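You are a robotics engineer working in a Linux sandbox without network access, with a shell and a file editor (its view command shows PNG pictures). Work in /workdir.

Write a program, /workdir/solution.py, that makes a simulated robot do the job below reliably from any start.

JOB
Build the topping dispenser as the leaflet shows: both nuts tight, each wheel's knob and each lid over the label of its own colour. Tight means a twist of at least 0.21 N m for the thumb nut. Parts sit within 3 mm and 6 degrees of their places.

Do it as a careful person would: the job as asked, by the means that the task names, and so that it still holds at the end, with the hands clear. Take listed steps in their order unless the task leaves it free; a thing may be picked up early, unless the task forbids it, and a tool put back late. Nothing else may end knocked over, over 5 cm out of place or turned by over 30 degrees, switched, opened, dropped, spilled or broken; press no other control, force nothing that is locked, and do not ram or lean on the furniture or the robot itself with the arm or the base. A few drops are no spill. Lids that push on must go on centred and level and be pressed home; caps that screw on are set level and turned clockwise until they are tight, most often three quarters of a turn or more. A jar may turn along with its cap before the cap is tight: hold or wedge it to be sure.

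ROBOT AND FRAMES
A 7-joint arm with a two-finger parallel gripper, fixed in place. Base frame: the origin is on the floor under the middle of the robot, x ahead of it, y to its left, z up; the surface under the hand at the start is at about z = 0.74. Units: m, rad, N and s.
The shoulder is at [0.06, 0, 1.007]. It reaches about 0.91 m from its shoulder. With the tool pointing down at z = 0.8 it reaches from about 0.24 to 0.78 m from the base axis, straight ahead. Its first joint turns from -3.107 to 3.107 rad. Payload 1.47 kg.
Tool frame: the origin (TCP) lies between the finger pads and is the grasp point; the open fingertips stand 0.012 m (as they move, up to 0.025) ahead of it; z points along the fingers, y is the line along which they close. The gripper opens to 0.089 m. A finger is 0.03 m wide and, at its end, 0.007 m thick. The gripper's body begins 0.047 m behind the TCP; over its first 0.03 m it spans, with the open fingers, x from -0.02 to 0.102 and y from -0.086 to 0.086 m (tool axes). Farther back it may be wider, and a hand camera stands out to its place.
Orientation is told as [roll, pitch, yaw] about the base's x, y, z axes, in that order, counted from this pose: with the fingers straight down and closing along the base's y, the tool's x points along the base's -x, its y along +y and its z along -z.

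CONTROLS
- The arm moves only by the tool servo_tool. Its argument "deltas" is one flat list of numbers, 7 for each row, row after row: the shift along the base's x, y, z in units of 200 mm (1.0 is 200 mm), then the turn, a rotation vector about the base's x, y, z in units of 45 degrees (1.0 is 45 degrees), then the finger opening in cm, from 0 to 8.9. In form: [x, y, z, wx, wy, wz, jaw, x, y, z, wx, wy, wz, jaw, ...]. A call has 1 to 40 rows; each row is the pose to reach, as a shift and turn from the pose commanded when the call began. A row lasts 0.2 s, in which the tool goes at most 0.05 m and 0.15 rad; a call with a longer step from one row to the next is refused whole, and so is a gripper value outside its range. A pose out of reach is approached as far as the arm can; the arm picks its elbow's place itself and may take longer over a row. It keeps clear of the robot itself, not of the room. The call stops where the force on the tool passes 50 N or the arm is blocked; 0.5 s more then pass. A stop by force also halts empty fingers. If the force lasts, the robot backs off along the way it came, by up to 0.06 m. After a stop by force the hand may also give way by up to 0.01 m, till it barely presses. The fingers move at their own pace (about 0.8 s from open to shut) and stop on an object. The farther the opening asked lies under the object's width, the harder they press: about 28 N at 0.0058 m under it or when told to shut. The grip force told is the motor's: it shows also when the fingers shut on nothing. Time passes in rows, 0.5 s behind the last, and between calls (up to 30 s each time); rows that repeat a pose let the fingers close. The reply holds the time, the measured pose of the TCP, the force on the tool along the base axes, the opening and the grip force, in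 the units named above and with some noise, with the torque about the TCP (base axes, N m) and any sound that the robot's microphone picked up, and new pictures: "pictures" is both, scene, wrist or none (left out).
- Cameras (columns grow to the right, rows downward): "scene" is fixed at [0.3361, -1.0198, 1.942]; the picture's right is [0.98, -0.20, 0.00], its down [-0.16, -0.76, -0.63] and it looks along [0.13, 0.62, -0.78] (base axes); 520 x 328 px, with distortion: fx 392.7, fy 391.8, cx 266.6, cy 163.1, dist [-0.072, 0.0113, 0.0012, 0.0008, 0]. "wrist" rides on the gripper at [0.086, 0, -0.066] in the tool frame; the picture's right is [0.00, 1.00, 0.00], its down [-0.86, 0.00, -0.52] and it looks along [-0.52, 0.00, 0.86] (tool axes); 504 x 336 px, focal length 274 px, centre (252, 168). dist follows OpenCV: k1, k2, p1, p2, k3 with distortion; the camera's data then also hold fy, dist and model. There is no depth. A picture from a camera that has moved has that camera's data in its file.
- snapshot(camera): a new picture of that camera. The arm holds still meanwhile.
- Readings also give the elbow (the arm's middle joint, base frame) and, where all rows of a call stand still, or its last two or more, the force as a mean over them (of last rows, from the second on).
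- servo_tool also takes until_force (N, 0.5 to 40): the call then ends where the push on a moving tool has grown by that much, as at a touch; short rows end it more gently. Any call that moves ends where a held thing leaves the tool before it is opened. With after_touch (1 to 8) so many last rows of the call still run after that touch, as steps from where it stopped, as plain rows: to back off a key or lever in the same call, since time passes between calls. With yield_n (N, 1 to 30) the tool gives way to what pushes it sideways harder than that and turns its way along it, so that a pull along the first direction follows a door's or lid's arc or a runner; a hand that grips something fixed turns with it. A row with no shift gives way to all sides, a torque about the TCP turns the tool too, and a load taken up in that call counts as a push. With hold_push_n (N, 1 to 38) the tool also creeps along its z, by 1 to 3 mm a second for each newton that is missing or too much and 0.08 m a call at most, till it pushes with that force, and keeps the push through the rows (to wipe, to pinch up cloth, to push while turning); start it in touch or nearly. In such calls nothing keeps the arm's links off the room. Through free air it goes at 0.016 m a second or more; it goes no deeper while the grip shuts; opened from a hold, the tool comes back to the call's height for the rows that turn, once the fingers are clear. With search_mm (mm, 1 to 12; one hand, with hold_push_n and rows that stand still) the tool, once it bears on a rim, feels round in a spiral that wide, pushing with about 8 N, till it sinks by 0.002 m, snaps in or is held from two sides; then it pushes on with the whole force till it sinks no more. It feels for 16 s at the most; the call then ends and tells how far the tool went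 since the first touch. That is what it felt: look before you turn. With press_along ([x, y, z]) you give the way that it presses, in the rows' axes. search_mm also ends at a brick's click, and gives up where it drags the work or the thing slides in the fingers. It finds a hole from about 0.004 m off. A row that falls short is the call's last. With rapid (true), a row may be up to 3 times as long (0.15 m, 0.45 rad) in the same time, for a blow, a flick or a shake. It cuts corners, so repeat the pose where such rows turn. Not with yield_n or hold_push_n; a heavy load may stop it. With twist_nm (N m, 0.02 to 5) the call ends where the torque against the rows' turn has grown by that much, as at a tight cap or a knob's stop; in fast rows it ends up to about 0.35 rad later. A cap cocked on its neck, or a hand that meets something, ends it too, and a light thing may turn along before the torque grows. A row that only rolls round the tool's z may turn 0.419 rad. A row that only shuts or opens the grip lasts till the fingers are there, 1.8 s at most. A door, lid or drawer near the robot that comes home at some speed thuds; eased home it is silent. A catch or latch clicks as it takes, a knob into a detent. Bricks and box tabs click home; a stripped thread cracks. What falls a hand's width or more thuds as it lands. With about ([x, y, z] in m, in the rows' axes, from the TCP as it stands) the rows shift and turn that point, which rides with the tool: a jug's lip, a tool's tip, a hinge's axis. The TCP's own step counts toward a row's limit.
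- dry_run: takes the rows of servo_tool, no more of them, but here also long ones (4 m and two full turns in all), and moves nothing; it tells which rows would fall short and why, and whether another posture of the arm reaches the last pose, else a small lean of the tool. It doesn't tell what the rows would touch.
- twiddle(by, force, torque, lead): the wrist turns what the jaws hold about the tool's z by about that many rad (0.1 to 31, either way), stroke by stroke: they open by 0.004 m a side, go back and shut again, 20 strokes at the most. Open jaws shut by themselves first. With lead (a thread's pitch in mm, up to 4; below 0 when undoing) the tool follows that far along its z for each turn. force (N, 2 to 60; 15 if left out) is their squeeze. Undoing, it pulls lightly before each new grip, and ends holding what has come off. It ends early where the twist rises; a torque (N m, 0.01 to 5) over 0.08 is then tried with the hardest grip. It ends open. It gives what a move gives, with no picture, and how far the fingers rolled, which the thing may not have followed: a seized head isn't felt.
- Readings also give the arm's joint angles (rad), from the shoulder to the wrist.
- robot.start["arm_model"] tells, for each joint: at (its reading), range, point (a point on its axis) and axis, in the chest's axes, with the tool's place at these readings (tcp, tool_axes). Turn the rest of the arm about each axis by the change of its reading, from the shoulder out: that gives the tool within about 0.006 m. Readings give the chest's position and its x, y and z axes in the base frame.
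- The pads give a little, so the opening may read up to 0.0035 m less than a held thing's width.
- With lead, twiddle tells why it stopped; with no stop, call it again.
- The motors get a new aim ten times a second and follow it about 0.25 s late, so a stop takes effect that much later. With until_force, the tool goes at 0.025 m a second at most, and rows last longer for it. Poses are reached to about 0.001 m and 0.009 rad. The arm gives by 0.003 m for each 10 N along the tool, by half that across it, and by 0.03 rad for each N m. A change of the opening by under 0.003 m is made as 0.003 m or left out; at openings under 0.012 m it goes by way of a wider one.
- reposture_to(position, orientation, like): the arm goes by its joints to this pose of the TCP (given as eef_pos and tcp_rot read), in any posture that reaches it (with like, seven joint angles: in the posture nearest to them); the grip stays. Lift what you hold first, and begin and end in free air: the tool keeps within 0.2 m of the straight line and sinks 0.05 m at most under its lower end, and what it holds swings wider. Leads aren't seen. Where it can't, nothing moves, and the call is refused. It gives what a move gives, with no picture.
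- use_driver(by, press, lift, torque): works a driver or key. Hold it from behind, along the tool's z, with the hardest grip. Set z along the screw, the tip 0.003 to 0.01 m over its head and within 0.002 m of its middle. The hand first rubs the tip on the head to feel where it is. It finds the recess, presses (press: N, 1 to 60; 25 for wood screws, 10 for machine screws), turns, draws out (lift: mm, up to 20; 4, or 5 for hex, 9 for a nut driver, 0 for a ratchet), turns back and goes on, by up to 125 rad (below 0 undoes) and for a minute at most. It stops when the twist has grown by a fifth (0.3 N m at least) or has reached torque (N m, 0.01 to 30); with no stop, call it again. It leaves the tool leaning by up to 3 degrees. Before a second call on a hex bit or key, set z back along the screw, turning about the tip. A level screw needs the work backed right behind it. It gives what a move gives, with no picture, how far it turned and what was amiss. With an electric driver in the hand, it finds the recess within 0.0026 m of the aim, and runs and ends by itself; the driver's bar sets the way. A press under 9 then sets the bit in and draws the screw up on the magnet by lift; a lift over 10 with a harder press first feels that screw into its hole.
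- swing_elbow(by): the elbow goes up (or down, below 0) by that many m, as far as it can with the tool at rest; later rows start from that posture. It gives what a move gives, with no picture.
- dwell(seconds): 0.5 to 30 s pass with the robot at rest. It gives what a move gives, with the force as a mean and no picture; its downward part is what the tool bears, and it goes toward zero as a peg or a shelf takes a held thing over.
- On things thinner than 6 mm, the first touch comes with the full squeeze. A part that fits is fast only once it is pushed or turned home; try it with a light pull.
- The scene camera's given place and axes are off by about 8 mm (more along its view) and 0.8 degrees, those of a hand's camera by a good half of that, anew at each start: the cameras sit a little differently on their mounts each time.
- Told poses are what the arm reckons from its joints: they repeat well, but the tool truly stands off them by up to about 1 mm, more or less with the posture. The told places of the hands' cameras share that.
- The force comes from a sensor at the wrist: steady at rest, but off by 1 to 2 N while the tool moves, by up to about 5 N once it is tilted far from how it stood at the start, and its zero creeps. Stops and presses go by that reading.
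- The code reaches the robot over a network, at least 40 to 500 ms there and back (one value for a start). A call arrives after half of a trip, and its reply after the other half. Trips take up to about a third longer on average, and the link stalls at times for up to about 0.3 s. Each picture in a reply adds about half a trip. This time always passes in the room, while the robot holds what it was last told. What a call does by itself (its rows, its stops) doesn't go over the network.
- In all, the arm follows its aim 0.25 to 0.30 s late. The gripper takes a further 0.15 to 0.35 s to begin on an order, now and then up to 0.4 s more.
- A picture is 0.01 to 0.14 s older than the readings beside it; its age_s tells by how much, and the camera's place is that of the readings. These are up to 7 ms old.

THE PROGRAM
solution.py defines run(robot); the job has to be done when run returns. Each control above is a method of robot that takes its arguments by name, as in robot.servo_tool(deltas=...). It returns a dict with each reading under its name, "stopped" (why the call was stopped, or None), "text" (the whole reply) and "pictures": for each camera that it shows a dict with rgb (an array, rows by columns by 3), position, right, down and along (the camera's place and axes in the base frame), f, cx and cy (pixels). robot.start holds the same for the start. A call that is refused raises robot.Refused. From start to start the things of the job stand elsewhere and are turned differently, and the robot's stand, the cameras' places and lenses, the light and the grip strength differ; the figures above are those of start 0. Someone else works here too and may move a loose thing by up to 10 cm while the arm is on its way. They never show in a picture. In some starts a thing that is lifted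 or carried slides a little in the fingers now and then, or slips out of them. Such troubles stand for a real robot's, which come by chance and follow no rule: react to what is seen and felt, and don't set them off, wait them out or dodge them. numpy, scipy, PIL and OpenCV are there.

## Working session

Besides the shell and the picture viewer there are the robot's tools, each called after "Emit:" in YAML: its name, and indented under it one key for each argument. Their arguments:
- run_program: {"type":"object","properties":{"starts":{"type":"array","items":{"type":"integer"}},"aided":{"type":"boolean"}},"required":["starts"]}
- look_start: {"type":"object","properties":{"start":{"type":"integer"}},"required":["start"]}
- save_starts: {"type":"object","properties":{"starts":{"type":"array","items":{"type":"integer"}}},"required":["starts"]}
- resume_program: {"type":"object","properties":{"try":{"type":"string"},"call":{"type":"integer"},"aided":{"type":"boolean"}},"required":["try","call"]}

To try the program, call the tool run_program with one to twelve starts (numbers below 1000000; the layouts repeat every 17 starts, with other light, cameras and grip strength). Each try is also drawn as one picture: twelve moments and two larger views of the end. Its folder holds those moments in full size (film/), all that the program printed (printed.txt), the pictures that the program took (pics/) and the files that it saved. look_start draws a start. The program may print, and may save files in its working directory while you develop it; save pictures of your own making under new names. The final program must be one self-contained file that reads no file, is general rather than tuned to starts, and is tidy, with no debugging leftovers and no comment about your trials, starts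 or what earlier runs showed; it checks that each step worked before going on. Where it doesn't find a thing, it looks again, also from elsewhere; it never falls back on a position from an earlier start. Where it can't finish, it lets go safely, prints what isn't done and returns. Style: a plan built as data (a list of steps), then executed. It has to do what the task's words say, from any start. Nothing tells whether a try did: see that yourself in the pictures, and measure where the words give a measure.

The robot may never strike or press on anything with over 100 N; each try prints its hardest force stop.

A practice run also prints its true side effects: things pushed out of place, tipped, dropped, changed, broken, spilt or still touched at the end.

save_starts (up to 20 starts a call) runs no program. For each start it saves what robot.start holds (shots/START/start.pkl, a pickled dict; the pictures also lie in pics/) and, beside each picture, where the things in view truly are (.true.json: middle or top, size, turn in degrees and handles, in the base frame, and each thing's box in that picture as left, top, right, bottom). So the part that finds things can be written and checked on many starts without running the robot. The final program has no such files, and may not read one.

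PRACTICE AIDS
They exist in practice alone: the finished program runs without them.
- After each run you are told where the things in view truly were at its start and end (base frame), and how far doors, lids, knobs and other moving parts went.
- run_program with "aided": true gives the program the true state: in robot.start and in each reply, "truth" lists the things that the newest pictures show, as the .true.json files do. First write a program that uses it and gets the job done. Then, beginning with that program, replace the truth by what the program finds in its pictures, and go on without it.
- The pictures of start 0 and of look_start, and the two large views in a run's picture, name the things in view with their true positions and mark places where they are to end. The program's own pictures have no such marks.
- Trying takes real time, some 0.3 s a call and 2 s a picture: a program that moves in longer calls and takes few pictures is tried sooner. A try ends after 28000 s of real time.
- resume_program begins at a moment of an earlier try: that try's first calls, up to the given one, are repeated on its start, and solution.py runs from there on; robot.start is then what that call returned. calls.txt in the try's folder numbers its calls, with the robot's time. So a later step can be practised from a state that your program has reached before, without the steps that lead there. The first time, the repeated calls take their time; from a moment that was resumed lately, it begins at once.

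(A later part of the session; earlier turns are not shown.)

```bash
cd /workdir && cat src/00*.py src/10*.py src/20*.py
```

```text
import itertools
from dataclasses import dataclass, field
from functools import cached_property, lru_cache

import cv2
import numpy as np
from scipy import ndimage
from scipy.spatial.transform import Rotation

MM = 0.001
DEG = np.pi / 180
AHEAD, LEFT, UP = np.eye(3)
FINGERS_DOWN = np.diag([-1.0, 1.0, -1.0])


# ---------------------------------------------------------------- frames

def turn(vector):
    return cv2.Rodrigues(np.asarray(vector, float))[0]


def turn_vector(matrix):
    return Rotation.from_matrix(matrix[:3, :3]).as_rotvec()


def frame(position=(0, 0, 0), rotation=None):
    pose = np.eye(4)
    pose[:3, 3] = position
    if rotation is not None:
        pose[:3, :3] = rotation
    return pose


def flat(x=0.0, y=0.0, z=0.0, yaw=0.0):
    return frame((x, y, z), turn((0, 0, yaw)))


def inverse(pose):
    return frame(-pose[:3, :3].T @ pose[:3, 3], pose[:3, :3].T)


def carry(pose, points):
    return np.asarray(points, float) @ pose[:3, :3].T + pose[:3, 3]


def shifted(pose, by):
    return frame(pose[:3, 3] + by, pose[:3, :3])


def nudged(pose, step, pivot):
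    """The pose after a shift step[:3] and a turn step[3:] about the pivot."""
    rotation = turn(step[3:])
    return frame(pivot + step[:3] + rotation @ (pose[:3, 3] - pivot), rotation @ pose[:3, :3])


def difference(start, goal):
    """The shift and the turn that lead from one pose to another."""
    return goal[:3, 3] - start[:3, 3], turn_vector(goal[:3, :3] @ start[:3, :3].T)


def between(start, goal, part):
    return nudged(start, part * np.concatenate(difference(start, goal)), start[:3, 3])


def near(one, other, distance, angle):
    shift, swing = difference(one, other)
    return length(shift) < distance and length(swing) < angle


def straight(start, goal, distance, angle=0.125):
    """Poses from start to goal that are at most this far apart."""
    shift, swing = difference(start, goal)
    return [between(start, goal, part) for part in steps(max(length(shift) / distance, length(swing) / angle))]


def wrap(angle):
    return (angle + np.pi) % (2 * np.pi) - np.pi


def heading(vector):
    return np.arctan2(vector[1], vector[0])


def unit(vector):
    return vector / (np.linalg.norm(vector, axis=-1, keepdims=True) + 1e-12)


def length(vector):
    return float(np.linalg.norm(vector))


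def tilt(pose):
    return float(np.arctan2(length(pose[:2, 2]), pose[2, 2]))


def steps(count):
    """Even fractions that end at 1, at least so many."""
    count = max(1, int(np.ceil(count)))
    return np.arange(1, count + 1) / count


# ---------------------------------------------------------------- shapes

class Shape:
    """A model given in mm: edges to look for, solids that hide things, boxes to keep clear of, and tones."""

    def __init__(self, margin=0.5):
        self.lines, self.rods, self.solids, self.boxes, self.tones = [], [], [], [], {}
        self.margin, self.spots = margin * MM, None

    def bulk(self, w, d, low, high, x=0.0, y=0.0):
        self.boxes.append(np.array([[x, y, (low + high) / 2], [w / 2, d / 2, (high - low) / 2]]) * MM)
        return self

    @cached_property
    def filling(self):
        """A grid of points through the boxes, corners included."""
        return np.vstack([centre + list(itertools.product(*(np.linspace(-h, h, 3 + int(h / 0.013)) for h in half)))
                          for centre, half in self.boxes])

    @cached_property
    def middle(self):
        return (self.filling.min(0) + self.filling.max(0)) / 2

    def tone(self, name, xs, ys, z):
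        self.tones.setdefault(name, []).extend(np.array([x, y, z]) * MM for x in xs for y in ys)
        return self

    def line(self, a, b, weight=1.0):
        self.lines.append((np.array(a, float) * MM, np.array(b, float) * MM, weight))
        return self

    def rectangle(self, w, d, z, x=0.0, y=0.0, corner=1.0, weight=1.0):
        for side in (-1, 1):
            self.line((x - w / 2 + corner, y + side * d / 2, z), (x + w / 2 - corner, y + side * d / 2, z), weight)
            self.line((x + side * w / 2, y - d / 2 + corner, z), (x + side * w / 2, y + d / 2 - corner, z), weight)
        return self

    def uprights(self, w, d, low, high, weight=1.0):
        for i, j in itertools.product((-0.5, 0.5), repeat=2):
            self.line((i * w, j * d, low + 1), (i * w, j * d, high - 1), weight)
        return self

    @staticmethod
    def spokes(axis, angles):
        u = np.roll(np.abs(axis), 1)
        return np.outer(np.cos(angles), u) + np.outer(np.sin(angles), np.cross(axis, u))

    def circle(self, centre, radius, axis=UP, weight=1.0):
        count = int(np.clip(3 * radius, 12, 30))
        angles = np.arange(count) * 2 * np.pi / count
        for out, along in zip(self.spokes(axis, angles), self.spokes(axis, angles + np.pi / 2)):
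            point = np.array(centre) + radius * out
            self.line(point - along, point + along, weight)
        return self

    def block(self, w, d, low, high, x=0.0, y=0.0, rotation=np.eye(3), about=(0, 0, 0)):
        normals = np.vstack([np.eye(3), -np.eye(3)] + [np.eye(3)] * 2) @ rotation.T
        centre = about + rotation @ (np.array([x, y, (low + high) / 2]) - about)
        halves = np.tile([w / 2, d / 2, (high - low) / 2], 4)
        self.solids.append(np.c_[normals, (normals @ centre + halves) * MM])
        return self

    def walls(self, w, d, thick, low, high):
        for side in (-0.5, 0.5):
            self.block(w, thick, low, high, y=side * (d - thick)).block(thick, d, low, high, x=side * (w - thick))
        return self

    def rod(self, a, b, radius, weight=1.0):
        a, b = np.array(a, float) * MM, np.array(b, float) * MM
        axis = unit(b - a)
        sides = self.spokes(axis, np.arange(10) * np.pi / 5)
        self.solids.append(np.c_[np.vstack([sides, axis, -axis]),
                                 np.r_[sides @ a + 0.95 * radius * MM, axis @ b, -axis @ a]])
        if weight:
            self.rods.append((a, b, radius * MM, weight))
        return self

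    def edge_spots(self, eye, spacing=3 * MM):
        """Points on the edges with their tangents and weights, outlines of rods included."""
        def spread(lines):
            rows = [np.zeros((0, 7))]
            for a, b, weight in lines:
                count = int(np.clip(round(length(b - a) / spacing), 1, 40))
                parts = (np.arange(count)[:, None] + 0.5) / count
                rows.append(np.c_[a + parts * (b - a), np.tile(np.r_[unit(b - a), weight], (count, 1))])
            return np.vstack(rows)

        if self.spots is None:
            self.spots = spread(self.lines)
        outlines = []
        for a, b, radius, weight in self.rods:
            axis = unit(b - a)
            toward = eye - a - axis * ((eye - a) @ axis)
            ratio = radius / max(length(toward), 1e-6)
            for side in (-1, 1) if ratio < 0.7 else ():
                out = radius * (ratio * unit(toward) + side * np.sqrt(1 - ratio ** 2) * np.cross(axis, unit(toward)))
                outlines.append((a + out + axis * MM, b + out - axis * MM, weight))
        spots = np.vstack([self.spots, spread(outlines)])
        return spots[:, :3], spots[:, 3:6], spots[:, 6]

    def hides(self, eye, points, margin=-0.3 * MM):
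        """Which of the points cannot be seen from the eye, with the solids grown by the margin."""
        if not self.solids or not len(points):
            return np.zeros(len(points), bool)
        planes = np.array(self.solids, np.float32)
        normals, limits = planes[..., :3], planes[..., 3] + np.float32(margin)
        outside = np.tensordot(points.astype(np.float32), normals, (1, 2)) - limits
        rate = (normals @ eye.astype(np.float32) - limits) - outside
        with np.errstate(divide="ignore", invalid="ignore"):
            cut = -outside / rate
        enter = np.where(rate < 0, cut, 0).max(-1)
        leave = np.where(rate > 0, cut, 1).min(-1)
        return (np.maximum(enter, 0) < np.minimum(leave, 1)).any(-1)

cat: 'src/00*.py': No such file or directory
```

```bash
cd /workdir && cat src/25*.py src/27*.py src/30*.py
```

```text
# ---------------------------------------------------------------- the parts
# A part's frame has its origin in the middle of its foot. Once the part is mounted, its x runs along
# the stand and its -y points to the front, where the labels are.

STATIONS = (-80, 0, 80)
POSTS = (-148, 148)
MIDLINE = 8


def stand_shape():
    shape = Shape().rectangle(336, 124, 14, corner=9).block(336, 124, 0, 14).bulk(336, 124, 0, 14)
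    shape.rectangle(245, 61, 16, y=MIDLINE, weight=0.1).tone("grey", (-160, -125, 125, 160), (-45, 50), 14)
    for x in STATIONS:
        shape.rectangle(68, 24, 14.2, x=x, y=-44).tone(x, (x - 31, x - 10, x + 10, x + 31), (-53, -35), 14.2)
    for x in POSTS:
        shape.rod((x, MIDLINE, 17), (x, MIDLINE, 100), 10).circle((x, MIDLINE, 100), 10, weight=0.5)
        shape.rod((x, MIDLINE, 100), (x, MIDLINE, 121), 4, weight=0.5)
        shape.bulk(20, 20, 14, 100, x, MIDLINE).bulk(8, 8, 100, 122, x, MIDLINE)
    return shape


def tray_shape():
    shape = Shape().walls(242, 58, 2, 0, 16).block(242, 58, 0, 3).bulk(242, 58, 0, 16)
    shape.rectangle(242, 58, 16, corner=4).rectangle(239, 54.3, 16, corner=3, weight=0.5)
    return shape.rectangle(242, 58, 0, corner=4, weight=0.5).rectangle(237, 52, 3.5, corner=3, weight=0.5)


def grate_shape():
    shape = Shape().block(235, 51, 0, 18).bulk(235, 51, 0, 18)
    for x, half in itertools.product((np.arange(20) - 9.5) * 11.05, (-1.5, 1.5)):
        shape.line((x + half, -8, 18), (x + half, 8, 18), 0.4)
    for x in (-117.5, -114.5, 114.5, 117.5):
        shape.line((x, -20, 18), (x, 20, 18))
    shape.rectangle(235, 51, 18, corner=3).rectangle(229, 45, 18, weight=0.5)
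    return shape.rectangle(235, 51, 0, corner=3, weight=0.3)


def bridge_shape():
    shape = Shape().bulk(326, 58, 0, 8).rectangle(326, 58, 8).rectangle(326, 58, 0, weight=0.5)
    for side in (-1, 1):
        shape.block(326, 10.5, 0, 8, y=side * 23.75).block(43, 58, 0, 8, x=side * 40).block(64, 58, 0, 8, x=side * 131)
    for x in STATIONS:
        shape.rectangle(37, 37, 8, x=x).rectangle(37, 37, 0, x=x, weight=0.5)
    for x in POSTS:
        shape.circle((x, 0, 8), 4.7)
    return shape


def nut_shape():
    shape = Shape().rod((0, 0, 5.3), (0, 0, 15.6), 14.8).bulk(29, 13, 5, 16).bulk(13, 29, 5, 16).bulk(13, 13, 0, 5)
    shape.rod((0, 0, 0), (0, 0, 5), 8, weight=0.5).circle((0, 0, 0), 8, weight=0.5).circle((0, 0, 0), 4, weight=0.5)
    return shape.circle((0, 0, 15.6), 14.6).circle((0, 0, 5.3), 14.7).circle((0, 0, 16), 4, weight=0.5)


def chute_shape():
    shape = Shape().walls(52, 58, 3, 22, 60).block(52, 58, 22, 25).block(34, 34, 8, 22).block(30, 30, 0, 8)
    shape.bulk(52, 58, 22, 60).bulk(32, 32, 0, 22).rectangle(30, 30, 0, weight=0.6).uprights(34.5, 34.5, 8, 22, 0.6)
    for side in (-1, 1):
        shape.line((side * 26, -28, 60), (side * 26, 28, 60)).line((side * 23, -25, 60), (side * 23, 25, 60))
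        shape.line((-3.5, side * 29, 41.6), (3.5, side * 29, 41.6), 0.5)
        for half in (-1, 1):
            shape.line((half * 9, side * 29, 60), (half * 25, side * 29, 60))
            shape.line((half * 9, side * 26, 60), (half * 22, side * 26, 60))
            shape.line((half * 4.5, side * 29, 42.5), (half * 4.5, side * 29, 52), 0.5)
    return shape.rectangle(52, 58, 22).uprights(52, 58, 22, 60).rectangle(30, 30, 25.05, weight=0.6)


def wheel_shape():
    shape = Shape().bulk(26, 16, 4, 30, y=-35).bulk(38, 48, 0, 34, y=9).bulk(8, 86, 13, 21)
    shape.rod((0, -42, 17), (0, -27, 17), 13).circle((0, -42, 17), 12.7, LEFT).circle((0, -27, 17), 13, LEFT)
    shape.rod((0, -27, 17), (0, -14.6, 17), 4).rod((0, 32.7, 17), (0, 43, 17), 4).circle((0, 43, 17), 3.7, LEFT)
    shape.rod((0, -14.6, 17), (0, 32.7, 17), 6.5, weight=0)
    for angle in np.arange(6) * 60 * DEG:
        out, hub = np.array([np.cos(angle), 0, np.sin(angle)]), 17 * UP
        shape.line(hub + 19 * out - 13.6 * LEFT, hub + 19 * out + 31.7 * LEFT, 0.6)
        shape.block(18, 47.3, 16.5, 17.5, x=9, y=9, rotation=turn(angle * LEFT), about=hub)
        for y in (-14.6, 32.7):
            shape.line(hub + 8 * out + y * LEFT, hub + 18 * out + y * LEFT)
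    return shape.tone("colour", (-5, 0, 5), (-37, -32), 30)


def hopper_shape():
    shape = Shape().walls(59, 65, 2.5, 0, 12).walls(59, 65, 6.2, 9, 11).bulk(59, 65, 0, 98)
    shape.rectangle(59, 65, 98, corner=4).rectangle(54, 60, 98, corner=2, weight=0.6).uprights(58, 64, 14, 96, 0.5)
    for name, z in (("dark", 6), ("clear", 92)):
        shape.tone(name, (-29, 29), (-20, 0, 20), z).tone(name, (-18, 0, 18), (-32, 32), z)
    return shape.rectangle(59, 65, 0, corner=4).rectangle(59, 65, 12, corner=4).rectangle(46.5, 52.5, 11, corner=2)


def lid_shape():
    shape = Shape().block(59, 65, 7, 10).rod((0, 0, 11), (0, 0, 25), 10).bulk(58, 64, 0, 11).bulk(17, 17, 11, 25)
    shape.rectangle(58.6, 64.6, 10, corner=3).rectangle(59, 65, 7.3, corner=3)
    shape.rectangle(53, 59, 0, corner=3, weight=0.6).rectangle(48, 54, 0, corner=2, weight=0.6)
    shape.circle((0, 0, 25), 9.2, weight=0.6).circle((0, 0, 11.1), 10, weight=0.6)
    return shape.tone("colour", (-21, 0, 21), (-24, 24), 11).tone("colour", (-21, 21), (0,), 11)


def leaflet_shape():
    """The leaflet's frame lies in its sheet, with the origin on the lower edge."""
    shape = Shape().block(422, 300, -2, 0, y=150).bulk(440, 310, -120, 5, y=150).line((-211, 0, 0), (211, 0, 0))
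    for x in (-211, 211):
        shape.line((x, 0, 0), (x, 150, 0), 0.4)
    return shape.tone("paper", range(-200, 201, 25), (15, 50, 95, 140), 0)


def fingertip(opening):
    """How far the fingertips stand ahead of the TCP; they swing on links as they close."""
    return (np.sqrt(55 ** 2 - (opening / MM / 2 - 9) ** 2) - 30) * MM


def finger_shape(opening):
    shape, half, tip = Shape(margin=1.5), opening / MM / 2, fingertip(opening) / MM
    for side in (-1, 1):
        shape.block(30, 7, tip - 25, tip, y=side * (half + 3.5)).block(30, 13, tip - 50, tip - 22, y=side * (half + 6.5))
        shape.block(32, 36, -70, tip - 46, y=side * (half + 14))
    return shape


@lru_cache
def hand_spheres(opening):
    """Spheres that wrap the fingers, the gripper and the camera: rows of x, y, z and radius in the tool's frame."""
    half, tip = opening / MM / 2, fingertip(opening) / MM
    spheres = [(0, 0, -z, r) for z, r in ((100, 45), (135, 48), (175, 62), (225, 56), (270, 58))]
    spheres += [(88, 0, -72, 27), (62, 0, -102, 21)]
    for side in (-1, 1):
        spheres += [(0, side * (half / 2 + 22), -88, 25), (0, side * 22, -67, 22)]
        for back, r, count in ((3.5, 3.5, 4), (11, 4, 4), (19, 4.5, 4), (27, 6, 3), (36, 8, 3), (47, 13, 2), (60, 21, 1)):
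            spheres += [(x, side * (half + r), tip - back, r) for x in np.linspace(-1, 1, count) * max(15 - r, 0)]
    return np.array(spheres) * MM


@dataclass(eq=False)
class Grasp:
    """The tool's pose in a part's frame. Parts are mounted with upright grasps; leaning ones reach farther."""
    tool: np.ndarray
    width: float
    upright: bool
    cost: float


ALONG_Y, ALONG_X, ALL_ROUND = (0, 180), (90, 270), range(0, 360, 15)
LEANS = (15, 28, 40, 50, 58, -15, -28)


def grasps(width, point, headings, leans=(0, *LEANS), toward_camera=0, cost=0.0):
    """Grasps whose fingers reach down to the point. At heading 0 they close along y, with the camera toward -x."""
    found = []
    for angle, lean in itertools.product(np.multiply(headings, DEG), np.multiply(leans, DEG)):
        upright = turn(angle * UP) @ FINGERS_DOWN
        rotation = upright @ turn(lean * LEFT)
        touch = np.array([-11 * MM * np.clip(lean / (45 * DEG), -1, 1), 0, fingertip(width * MM)])
        dip = (15 * MM - abs(touch[0])) * abs(np.sin(lean))
        position = (point + toward_camera * upright[:, 0]) * MM + dip * UP - rotation @ touch
        found.append(Grasp(frame(position, rotation), width * MM, lean == 0, cost))
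    return found


def rescues(width, point, headings, reaches=((0, 4),), leans=range(-170, 181, 10)):
    """Grasps from all round the point, for a part that has fallen over; it lies so far aside and behind the fingertips."""
    found = []
    for angle, lean, (aside, behind) in itertools.product(headings, leans, reaches):
        rotation = turn(angle * DEG * UP) @ FINGERS_DOWN @ turn(lean * DEG * LEFT)
        touch = aside * MM, 0, fingertip(width * MM) - behind * MM
        found.append(Grasp(frame(np.multiply(point, MM) - rotation @ touch, rotation), width * MM, False,
                           0.8 + 0.02 * (abs(aside) - behind)))
    return found


def attitudes(tilts, headings=(0,)):
    """Upright, and tipped by each of the tilts toward each of the headings."""
    return [np.eye(3)] + [turn(by * DEG * AHEAD) @ turn(angle * DEG * UP) for by in tilts for angle in headings]


ON_A_SIDE = [(attitude, 0) for attitude in attitudes((90,), (0, 90))[1:]]
TIPPING = [(attitude, height * MM) for by, height in ((25, 3), (45, 3), (45, 15), (55, 15), (55, 28))
           for attitude in attitudes((by,), (0, 90))[1:]]
ASKEW = attitudes((6, 13, 22), (0, 60, 90, 120))
ANY_WAY = attitudes((18, 35, 50, 64, 78, 90, 106, 125, 145, 163), range(0, 180, 30)) + attitudes((180,))[1:]


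@dataclass(eq=False)
class Kind:
    """A sort of thing.

    entry: how far it slides into its seat; drop: how far above the seat it is let go (mm); push: how hard it is
    pressed home (N); laid: how it lies at first; fallen: how it may lie after a fall; stages: in which attitudes
    and how high it may be let go on the way to standing upright again.
    """
    name: str
    shape: Shape
    count: int = 1
    symmetry: int = 1
    grasps: list = ()
    entry: float = 0
    push: float = 0
    drop: float = 0
    laid: tuple = (frame(),)
    fallen: list = ()
    stages: list = ()

    @property
    def long(self):
        return self.shape.filling[:, 0].max() > 0.1

    def lying(self, attitude, height=0.0):
        """The pose in this attitude with the middle over the origin and the lowest point at the height."""
        middle = attitude @ self.shape.middle
        return frame((*-middle[:2], height - (self.shape.filling @ attitude[2]).min()), attitude)


STAND = Kind("stand", stand_shape())
LEAFLET = Kind("leaflet", leaflet_shape(), laid=(frame(rotation=turn(60 * DEG * AHEAD)),))
HAND = Kind("hand", Shape().bulk(140, 170, -250, 25, x=35))
TRAY = Kind("crumb tray", tray_shape(), 1, 2, entry=4, push=8, fallen=ASKEW, grasps=[
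    *grasps(58, (0, 0, 6), ALONG_Y),
    *grasps(58, (0, 0, 6), ALONG_Y, toward_camera=-25, cost=0.4)])
GRATE = Kind("grate", grate_shape(), 1, 2, entry=13, drop=5, fallen=ASKEW, grasps=[
    *grasps(51, (0, 0, 10), ALONG_Y, (0,)),
    *grasps(51, (0, 0, 3), ALONG_Y, LEANS),
    *grasps(51, (0, 0, 3), ALONG_Y, LEANS, -40, cost=0.5)])
BRIDGE = Kind("bridge plate", bridge_shape(), 1, 2, entry=22, push=8, laid=(flat(z=12 * MM), frame()), fallen=ASKEW, grasps=[
    *grasps(58, (0, 0, -1), ALONG_Y, (0,)),
    *grasps(58, (0, 0, 2), ALONG_Y, cost=0.2)])
NUT = Kind("thumb nut", nut_shape(), 2, 24, entry=8, push=6, drop=6.3,
           fallen=attitudes((20, 35, 60, 90, 120, 150, 180)), stages=ON_A_SIDE[:1], grasps=[
    *grasps(30, (0, 0, 3), ALL_ROUND),
    *rescues(30, (0, 0, 10), ALL_ROUND, ((0, 5), (-6, 7), (6, 7)), (-150, -120, -90, -60, -30, 30, 60, 90, 120, 150, 180))])
CHUTE = Kind("chute", chute_shape(), 3, 2, entry=22, push=12, fallen=ANY_WAY, stages=ON_A_SIDE, grasps=[
    *grasps(52, (0, 0, 36), ALONG_X), *grasps(52, (0, 0, 46), ALONG_X, (0,), cost=0.4),
    *grasps(58, (0, 0, 34), ALONG_Y), *grasps(58, (0, 0, 46), ALONG_Y, (0,), cost=0.5),
    *rescues(52, (0, 0, 39), ALONG_X), *rescues(58, (0, 0, 39), ALONG_Y)])
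WHEEL = Kind("paddle wheel", wheel_shape(), 3, 1, entry=31, fallen=attitudes((-90, -60, -35, -15, 15, 35, 60, 90)), grasps=[
    *grasps(26, (0, -39, 9), ALONG_X, (0,)),
    *grasps(26, (0, -36, 4), ALONG_X, LEANS),
    *rescues(26, (0, -35, 17), ALONG_X, ((0, 7),), range(-80, 81, 20))])
HOPPER = Kind("hopper", hopper_shape(), 3, 2, entry=9, push=20, fallen=ANY_WAY, stages=ON_A_SIDE, grasps=[
    *grasps(65, (0, 0, 70), ALONG_Y), *grasps(65, (0, 0, 66), ALONG_Y, (50, 58), -15, 0.4),
    *grasps(59, (0, 0, 76), ALONG_X, cost=0.2), *grasps(59, (0, 0, 66), ALONG_X, (50, 58), -15, 0.4),
    *rescues(65, (0, 0, 49), ALONG_Y, ((0, 2),)), *rescues(59, (0, 0, 49), ALONG_X, ((0, 2),)),
    *rescues(65, (0, 0, 70), ALONG_Y, ((0, -4),), range(-100, 101, 10)),
    *rescues(59, (0, 0, 70), ALONG_X, ((0, -4),), range(-100, 101, 10))])
LID = Kind("lid", lid_shape(), 3, 2, entry=7, push=20, fallen=ANY_WAY, stages=TIPPING, grasps=[
    *grasps(20, (0, 0, 12.5), ALL_ROUND),
    *rescues(65, (0, 0, 9), ALONG_Y, ((0, 3), (-8, 3))), *rescues(59, (0, 0, 9), ALONG_X, ((0, 3), (-8, 3)))])
PARTS = (BRIDGE, GRATE, TRAY, HOPPER, CHUTE, LID, WHEEL, NUT)


# ---------------------------------------------------------------- pictures and edge fitting

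def camera_pose(picture):
    axes = np.c_[picture["right"], picture["down"], picture["along"]]
    return frame(picture["position"], Rotation.from_matrix(axes).as_matrix())


@dataclass
class Eye:
    """The hand camera: its told place on the tool, and how far it truly sits off that."""
    mount: np.ndarray
    error: np.ndarray = field(default_factory=frame)


class View:
    """One picture of the hand camera."""

    def __init__(self, picture, eye, opening):
        self.eye, self.opening = eye, opening
        self.told = camera_pose(picture)
        self.f, self.centre = picture["f"], np.array([picture["cx"], picture["cy"]]) - 0.5
        self.rgb = np.ascontiguousarray(picture["rgb"])
        self.size = np.array(self.rgb.shape[1::-1])
        smooth = cv2.GaussianBlur(self.rgb.astype(np.float32), (0, 0), 0.6)
        self.slopes = [cv2.Scharr(smooth, -1, dx, 1 - dx) / 32 for dx in (1, 0)]
        self.tool = self.told @ inverse(eye.mount)
        self.fingers = finger_shape(opening), self.tool

    @property
    def pose(self):
        return self.told @ self.eye.error

    def pixels(self, points):
        """Where points given in the camera's frame show."""
        return points[..., :2] / np.maximum(points[..., 2:], 1e-3) * self.f + self.centre

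    def project(self, points):
        return self.pixels(carry(inverse(self.pose), points))

    def rays(self, pixels):
        return np.c_[(pixels - self.centre) / self.f, np.ones(len(pixels))] @ self.pose[:3, :3].T

    def on_level(self, pixels, z):
        """Where the pixels' rays meet the level z; those that never do end far away."""
        rays = self.rays(pixels)
        return self.pose[:3, 3] + rays * ((z - self.pose[2, 3]) / np.minimum(rays[:, 2:], -1e-3))

    def inside(self, pixels, border=3):
        return ((pixels > border) & (pixels < self.size - 1 - border)).all(-1)

    def sees(self, points, others=()):
        """Which points of the base frame are in the picture and not behind the hand or the others."""
        seen = self.inside(self.project(points))
        for shape, pose in [self.fingers, *others]:
            back = inverse(pose)
            seen[seen] = ~shape.hides(carry(back, self.pose[:3, 3]), carry(back, points[seen]), shape.margin)
        return seen

    def colours(self, points, others=()):
        columns, rows = np.round(self.project(points[self.sees(points, others)])).astype(int).T
        return self.rgb[rows, columns].astype(float)

    @cached_property
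    def open_sight(self):
        """A picture that is 1 where the room shows and 0 where the hand does."""
        columns, rows = np.meshgrid(*(np.arange(1.5, count, 4) for count in self.size))
        seen = self.sees(self.pose[:3, 3] + 0.5 * self.rays(np.c_[columns.ravel(), rows.ravel()]))
        return cv2.resize(seen.reshape(rows.shape).astype(np.uint8), tuple(self.size), interpolation=cv2.INTER_NEAREST)

    def steepness(self, points):
        """1 for points that are seen from above, down to 0 for those seen from the side."""
        return np.clip(2.5 * unit(self.pose[:3, 3] - points)[..., 2] - 1.2, 0, 1)

    @cached_property
    def trust(self):
        """How much each pixel counts in a search."""
        columns, rows = np.meshgrid(*(np.arange(count) for count in self.size))
        steep = self.steepness(self.pose[:3, 3] + self.rays(np.c_[columns.ravel(), rows.ravel()]))
        return np.float32(steep.reshape(rows.shape) * self.open_sight)

    @cached_property
    def edges(self):
        """All edge pixels, with their tangents and how clear they are (0..1)."""
        gx, gy = self.slopes
        xx, xy, yy = (gx * gx).sum(2), (gx * gy).sum(2), (gy * gy).sum(2)
        angle, strength = np.arctan2(2 * xy, xx - yy) / 2, np.sqrt(np.hypot(xx - yy, 2 * xy))
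        dx, dy = ((16 * strength * wave(angle)).astype(np.int16) for wave in (np.cos, np.sin))
        at = np.nonzero(cv2.Canny(dx, dy, 40, 60, L2gradient=True) * self.open_sight)
        return np.c_[at[1], at[0]], np.c_[-np.sin(angle[at]), np.cos(angle[at])], clearness(strength[at])

    def edge_strength(self, pixels, normals, offsets):
        """How sharply the colour changes across each spot, at the given offsets along its normal."""
        tangents = normals[:, ::-1] * [1, -1]
        spots = pixels[:, None] + offsets[:, None] * normals[:, None]
        spots = np.vstack([spots + k * tangents[:, None] for k in (-1.3, 0, 1.3)]).astype(np.float32)
        gx, gy = (cv2.remap(slope, spots, None, cv2.INTER_CUBIC).reshape(3, len(pixels), -1, 3).mean(0)
                  for slope in self.slopes)
        nx, ny = normals.T[:, :, None, None]
        across = np.linalg.norm(gx * nx + gy * ny, axis=-1)
        return np.maximum(across - 0.7 * np.linalg.norm(gy * nx - gx * ny, axis=-1), 0)


def clearness(strength):
    return strength ** 2 / (strength ** 2 + 25)


class Trace:
    """The edges of one shape that one view should show, and the edge strength round them."""
    STEP = 0.5

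    def __init__(self, view, shape, in_camera, others, reach):
        self.view = view
        eye = inverse(in_camera)[:3, 3]
        points, tangents, weights = shape.edge_spots(eye)
        keep = view.sees(carry(view.pose @ in_camera, points), others)
        keep[keep] = ~shape.hides(eye, points[keep])
        self.kept = keep
        self.points, self.weights = points[keep], weights[keep]
        self.pixels = view.pixels(carry(in_camera, self.points))
        along = view.pixels(carry(in_camera, self.points + tangents[keep] * MM)) - self.pixels
        self.weights = self.weights * np.minimum(np.linalg.norm(along, axis=1) * 1.5, 1)
        self.normals = unit(along)[:, ::-1] * [1, -1]
        self.offsets = np.arange(-reach - 1, reach + 1.01, self.STEP)
        self.strength = (view.edge_strength(self.pixels, self.normals, self.offsets) if keep.any()
                         else np.zeros((0, len(self.offsets))))

    def moved(self, in_camera):
        return ((self.view.pixels(carry(in_camera, self.points)) - self.pixels) * self.normals).sum(1)

    def nearest_edges(self, spread):
        """For each spot: the offset of the edge that it most likely is, and how clear that edge is (0..1)."""
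        left, mid, right = self.strength[:, :-2], self.strength[:, 1:-1], self.strength[:, 2:]
        clear = clearness(mid) * ((mid >= left) & (mid > right))
        best = (clear * mid ** 0.25 * np.exp(-0.5 * (self.offsets[1:-1] / spread) ** 2)).argmax(1)
        a, b, c, clear = (each[np.arange(len(best)), best] for each in (left, mid, right, clear))
        return self.offsets[best + 1] + self.STEP * np.clip((c - a) / (2 * (2 * b - a - c) + 1e-6), -1, 1), clear


def fit_edges(items, place, doubt, reaches=(4, 3, 2, 2), start=None):
    """Fits parameters so that modelled edges meet those in the pictures.

    items: (view, shape, others); place(x) gives each item's pose in its camera; doubt: the spread
    expected of each parameter. Returns x, the share of the edges that were met, and x's covariance.
    """
    doubt = np.asarray(doubt, float)
    x = np.zeros(len(doubt)) if start is None else np.array(start, float)
    share, normal = 0.0, np.eye(len(x))
    for reach in reaches:
        traces = [Trace(view, shape, pose, others, reach) for (view, shape, others), pose in zip(items, place(x))]
        weights = np.concatenate([trace.weights for trace in traces])
        if len(weights) < 8:
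            return x, 0.0, np.diag(doubt ** 2)
        offsets, clear = np.hstack([trace.nearest_edges(0.6 * reach) for trace in traces])
        slopes = np.array([np.concatenate([trace.moved(pose) for trace, pose in zip(traces, place(x + step))])
                           for step in np.diag(doubt * 1e-3)]).T * 1e3
        step = np.zeros(len(x))
        for width in np.linspace(reach, max(reach / 4, 0.5), 4):
            trust = 0.3 * weights * clear / (1 + ((offsets - slopes @ step) / width) ** 2) ** 2
            normal = slopes.T @ (slopes * trust[:, None]) + np.eye(len(x))
            step = np.linalg.solve(normal, slopes.T @ (trust * offsets) - x / doubt)
        x = x + step * doubt
        share = np.average(clear * np.exp(-0.5 * ((offsets - slopes @ step) / 0.8) ** 2), weights=weights + 1e-9)
    return x, share, np.linalg.inv(normal) * np.outer(doubt, doubt)


def refine(shape, pose, views, others, doubt, reaches=(4, 3, 2, 2)):
    """The pose nearby at which the shape best meets the views, and the share of its edges that it meets there."""
    pivot, backs = carry(pose, shape.middle), [inverse(view.pose) for view in views]
    if not views:
        return pose, 0.0
    step, share, _ = fit_edges([(view, shape, others) for view in views],
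                               lambda x: backs @ nudged(pose, x, pivot), doubt, reaches)
    return nudged(pose, step, pivot), share


def spread(across, upward, tilting, turning):
    """The doubt about a pose, from mm and degrees."""
    return np.array([across * MM, across * MM, upward * MM, tilting * DEG, tilting * DEG, turning * DEG]) + 1e-6
```

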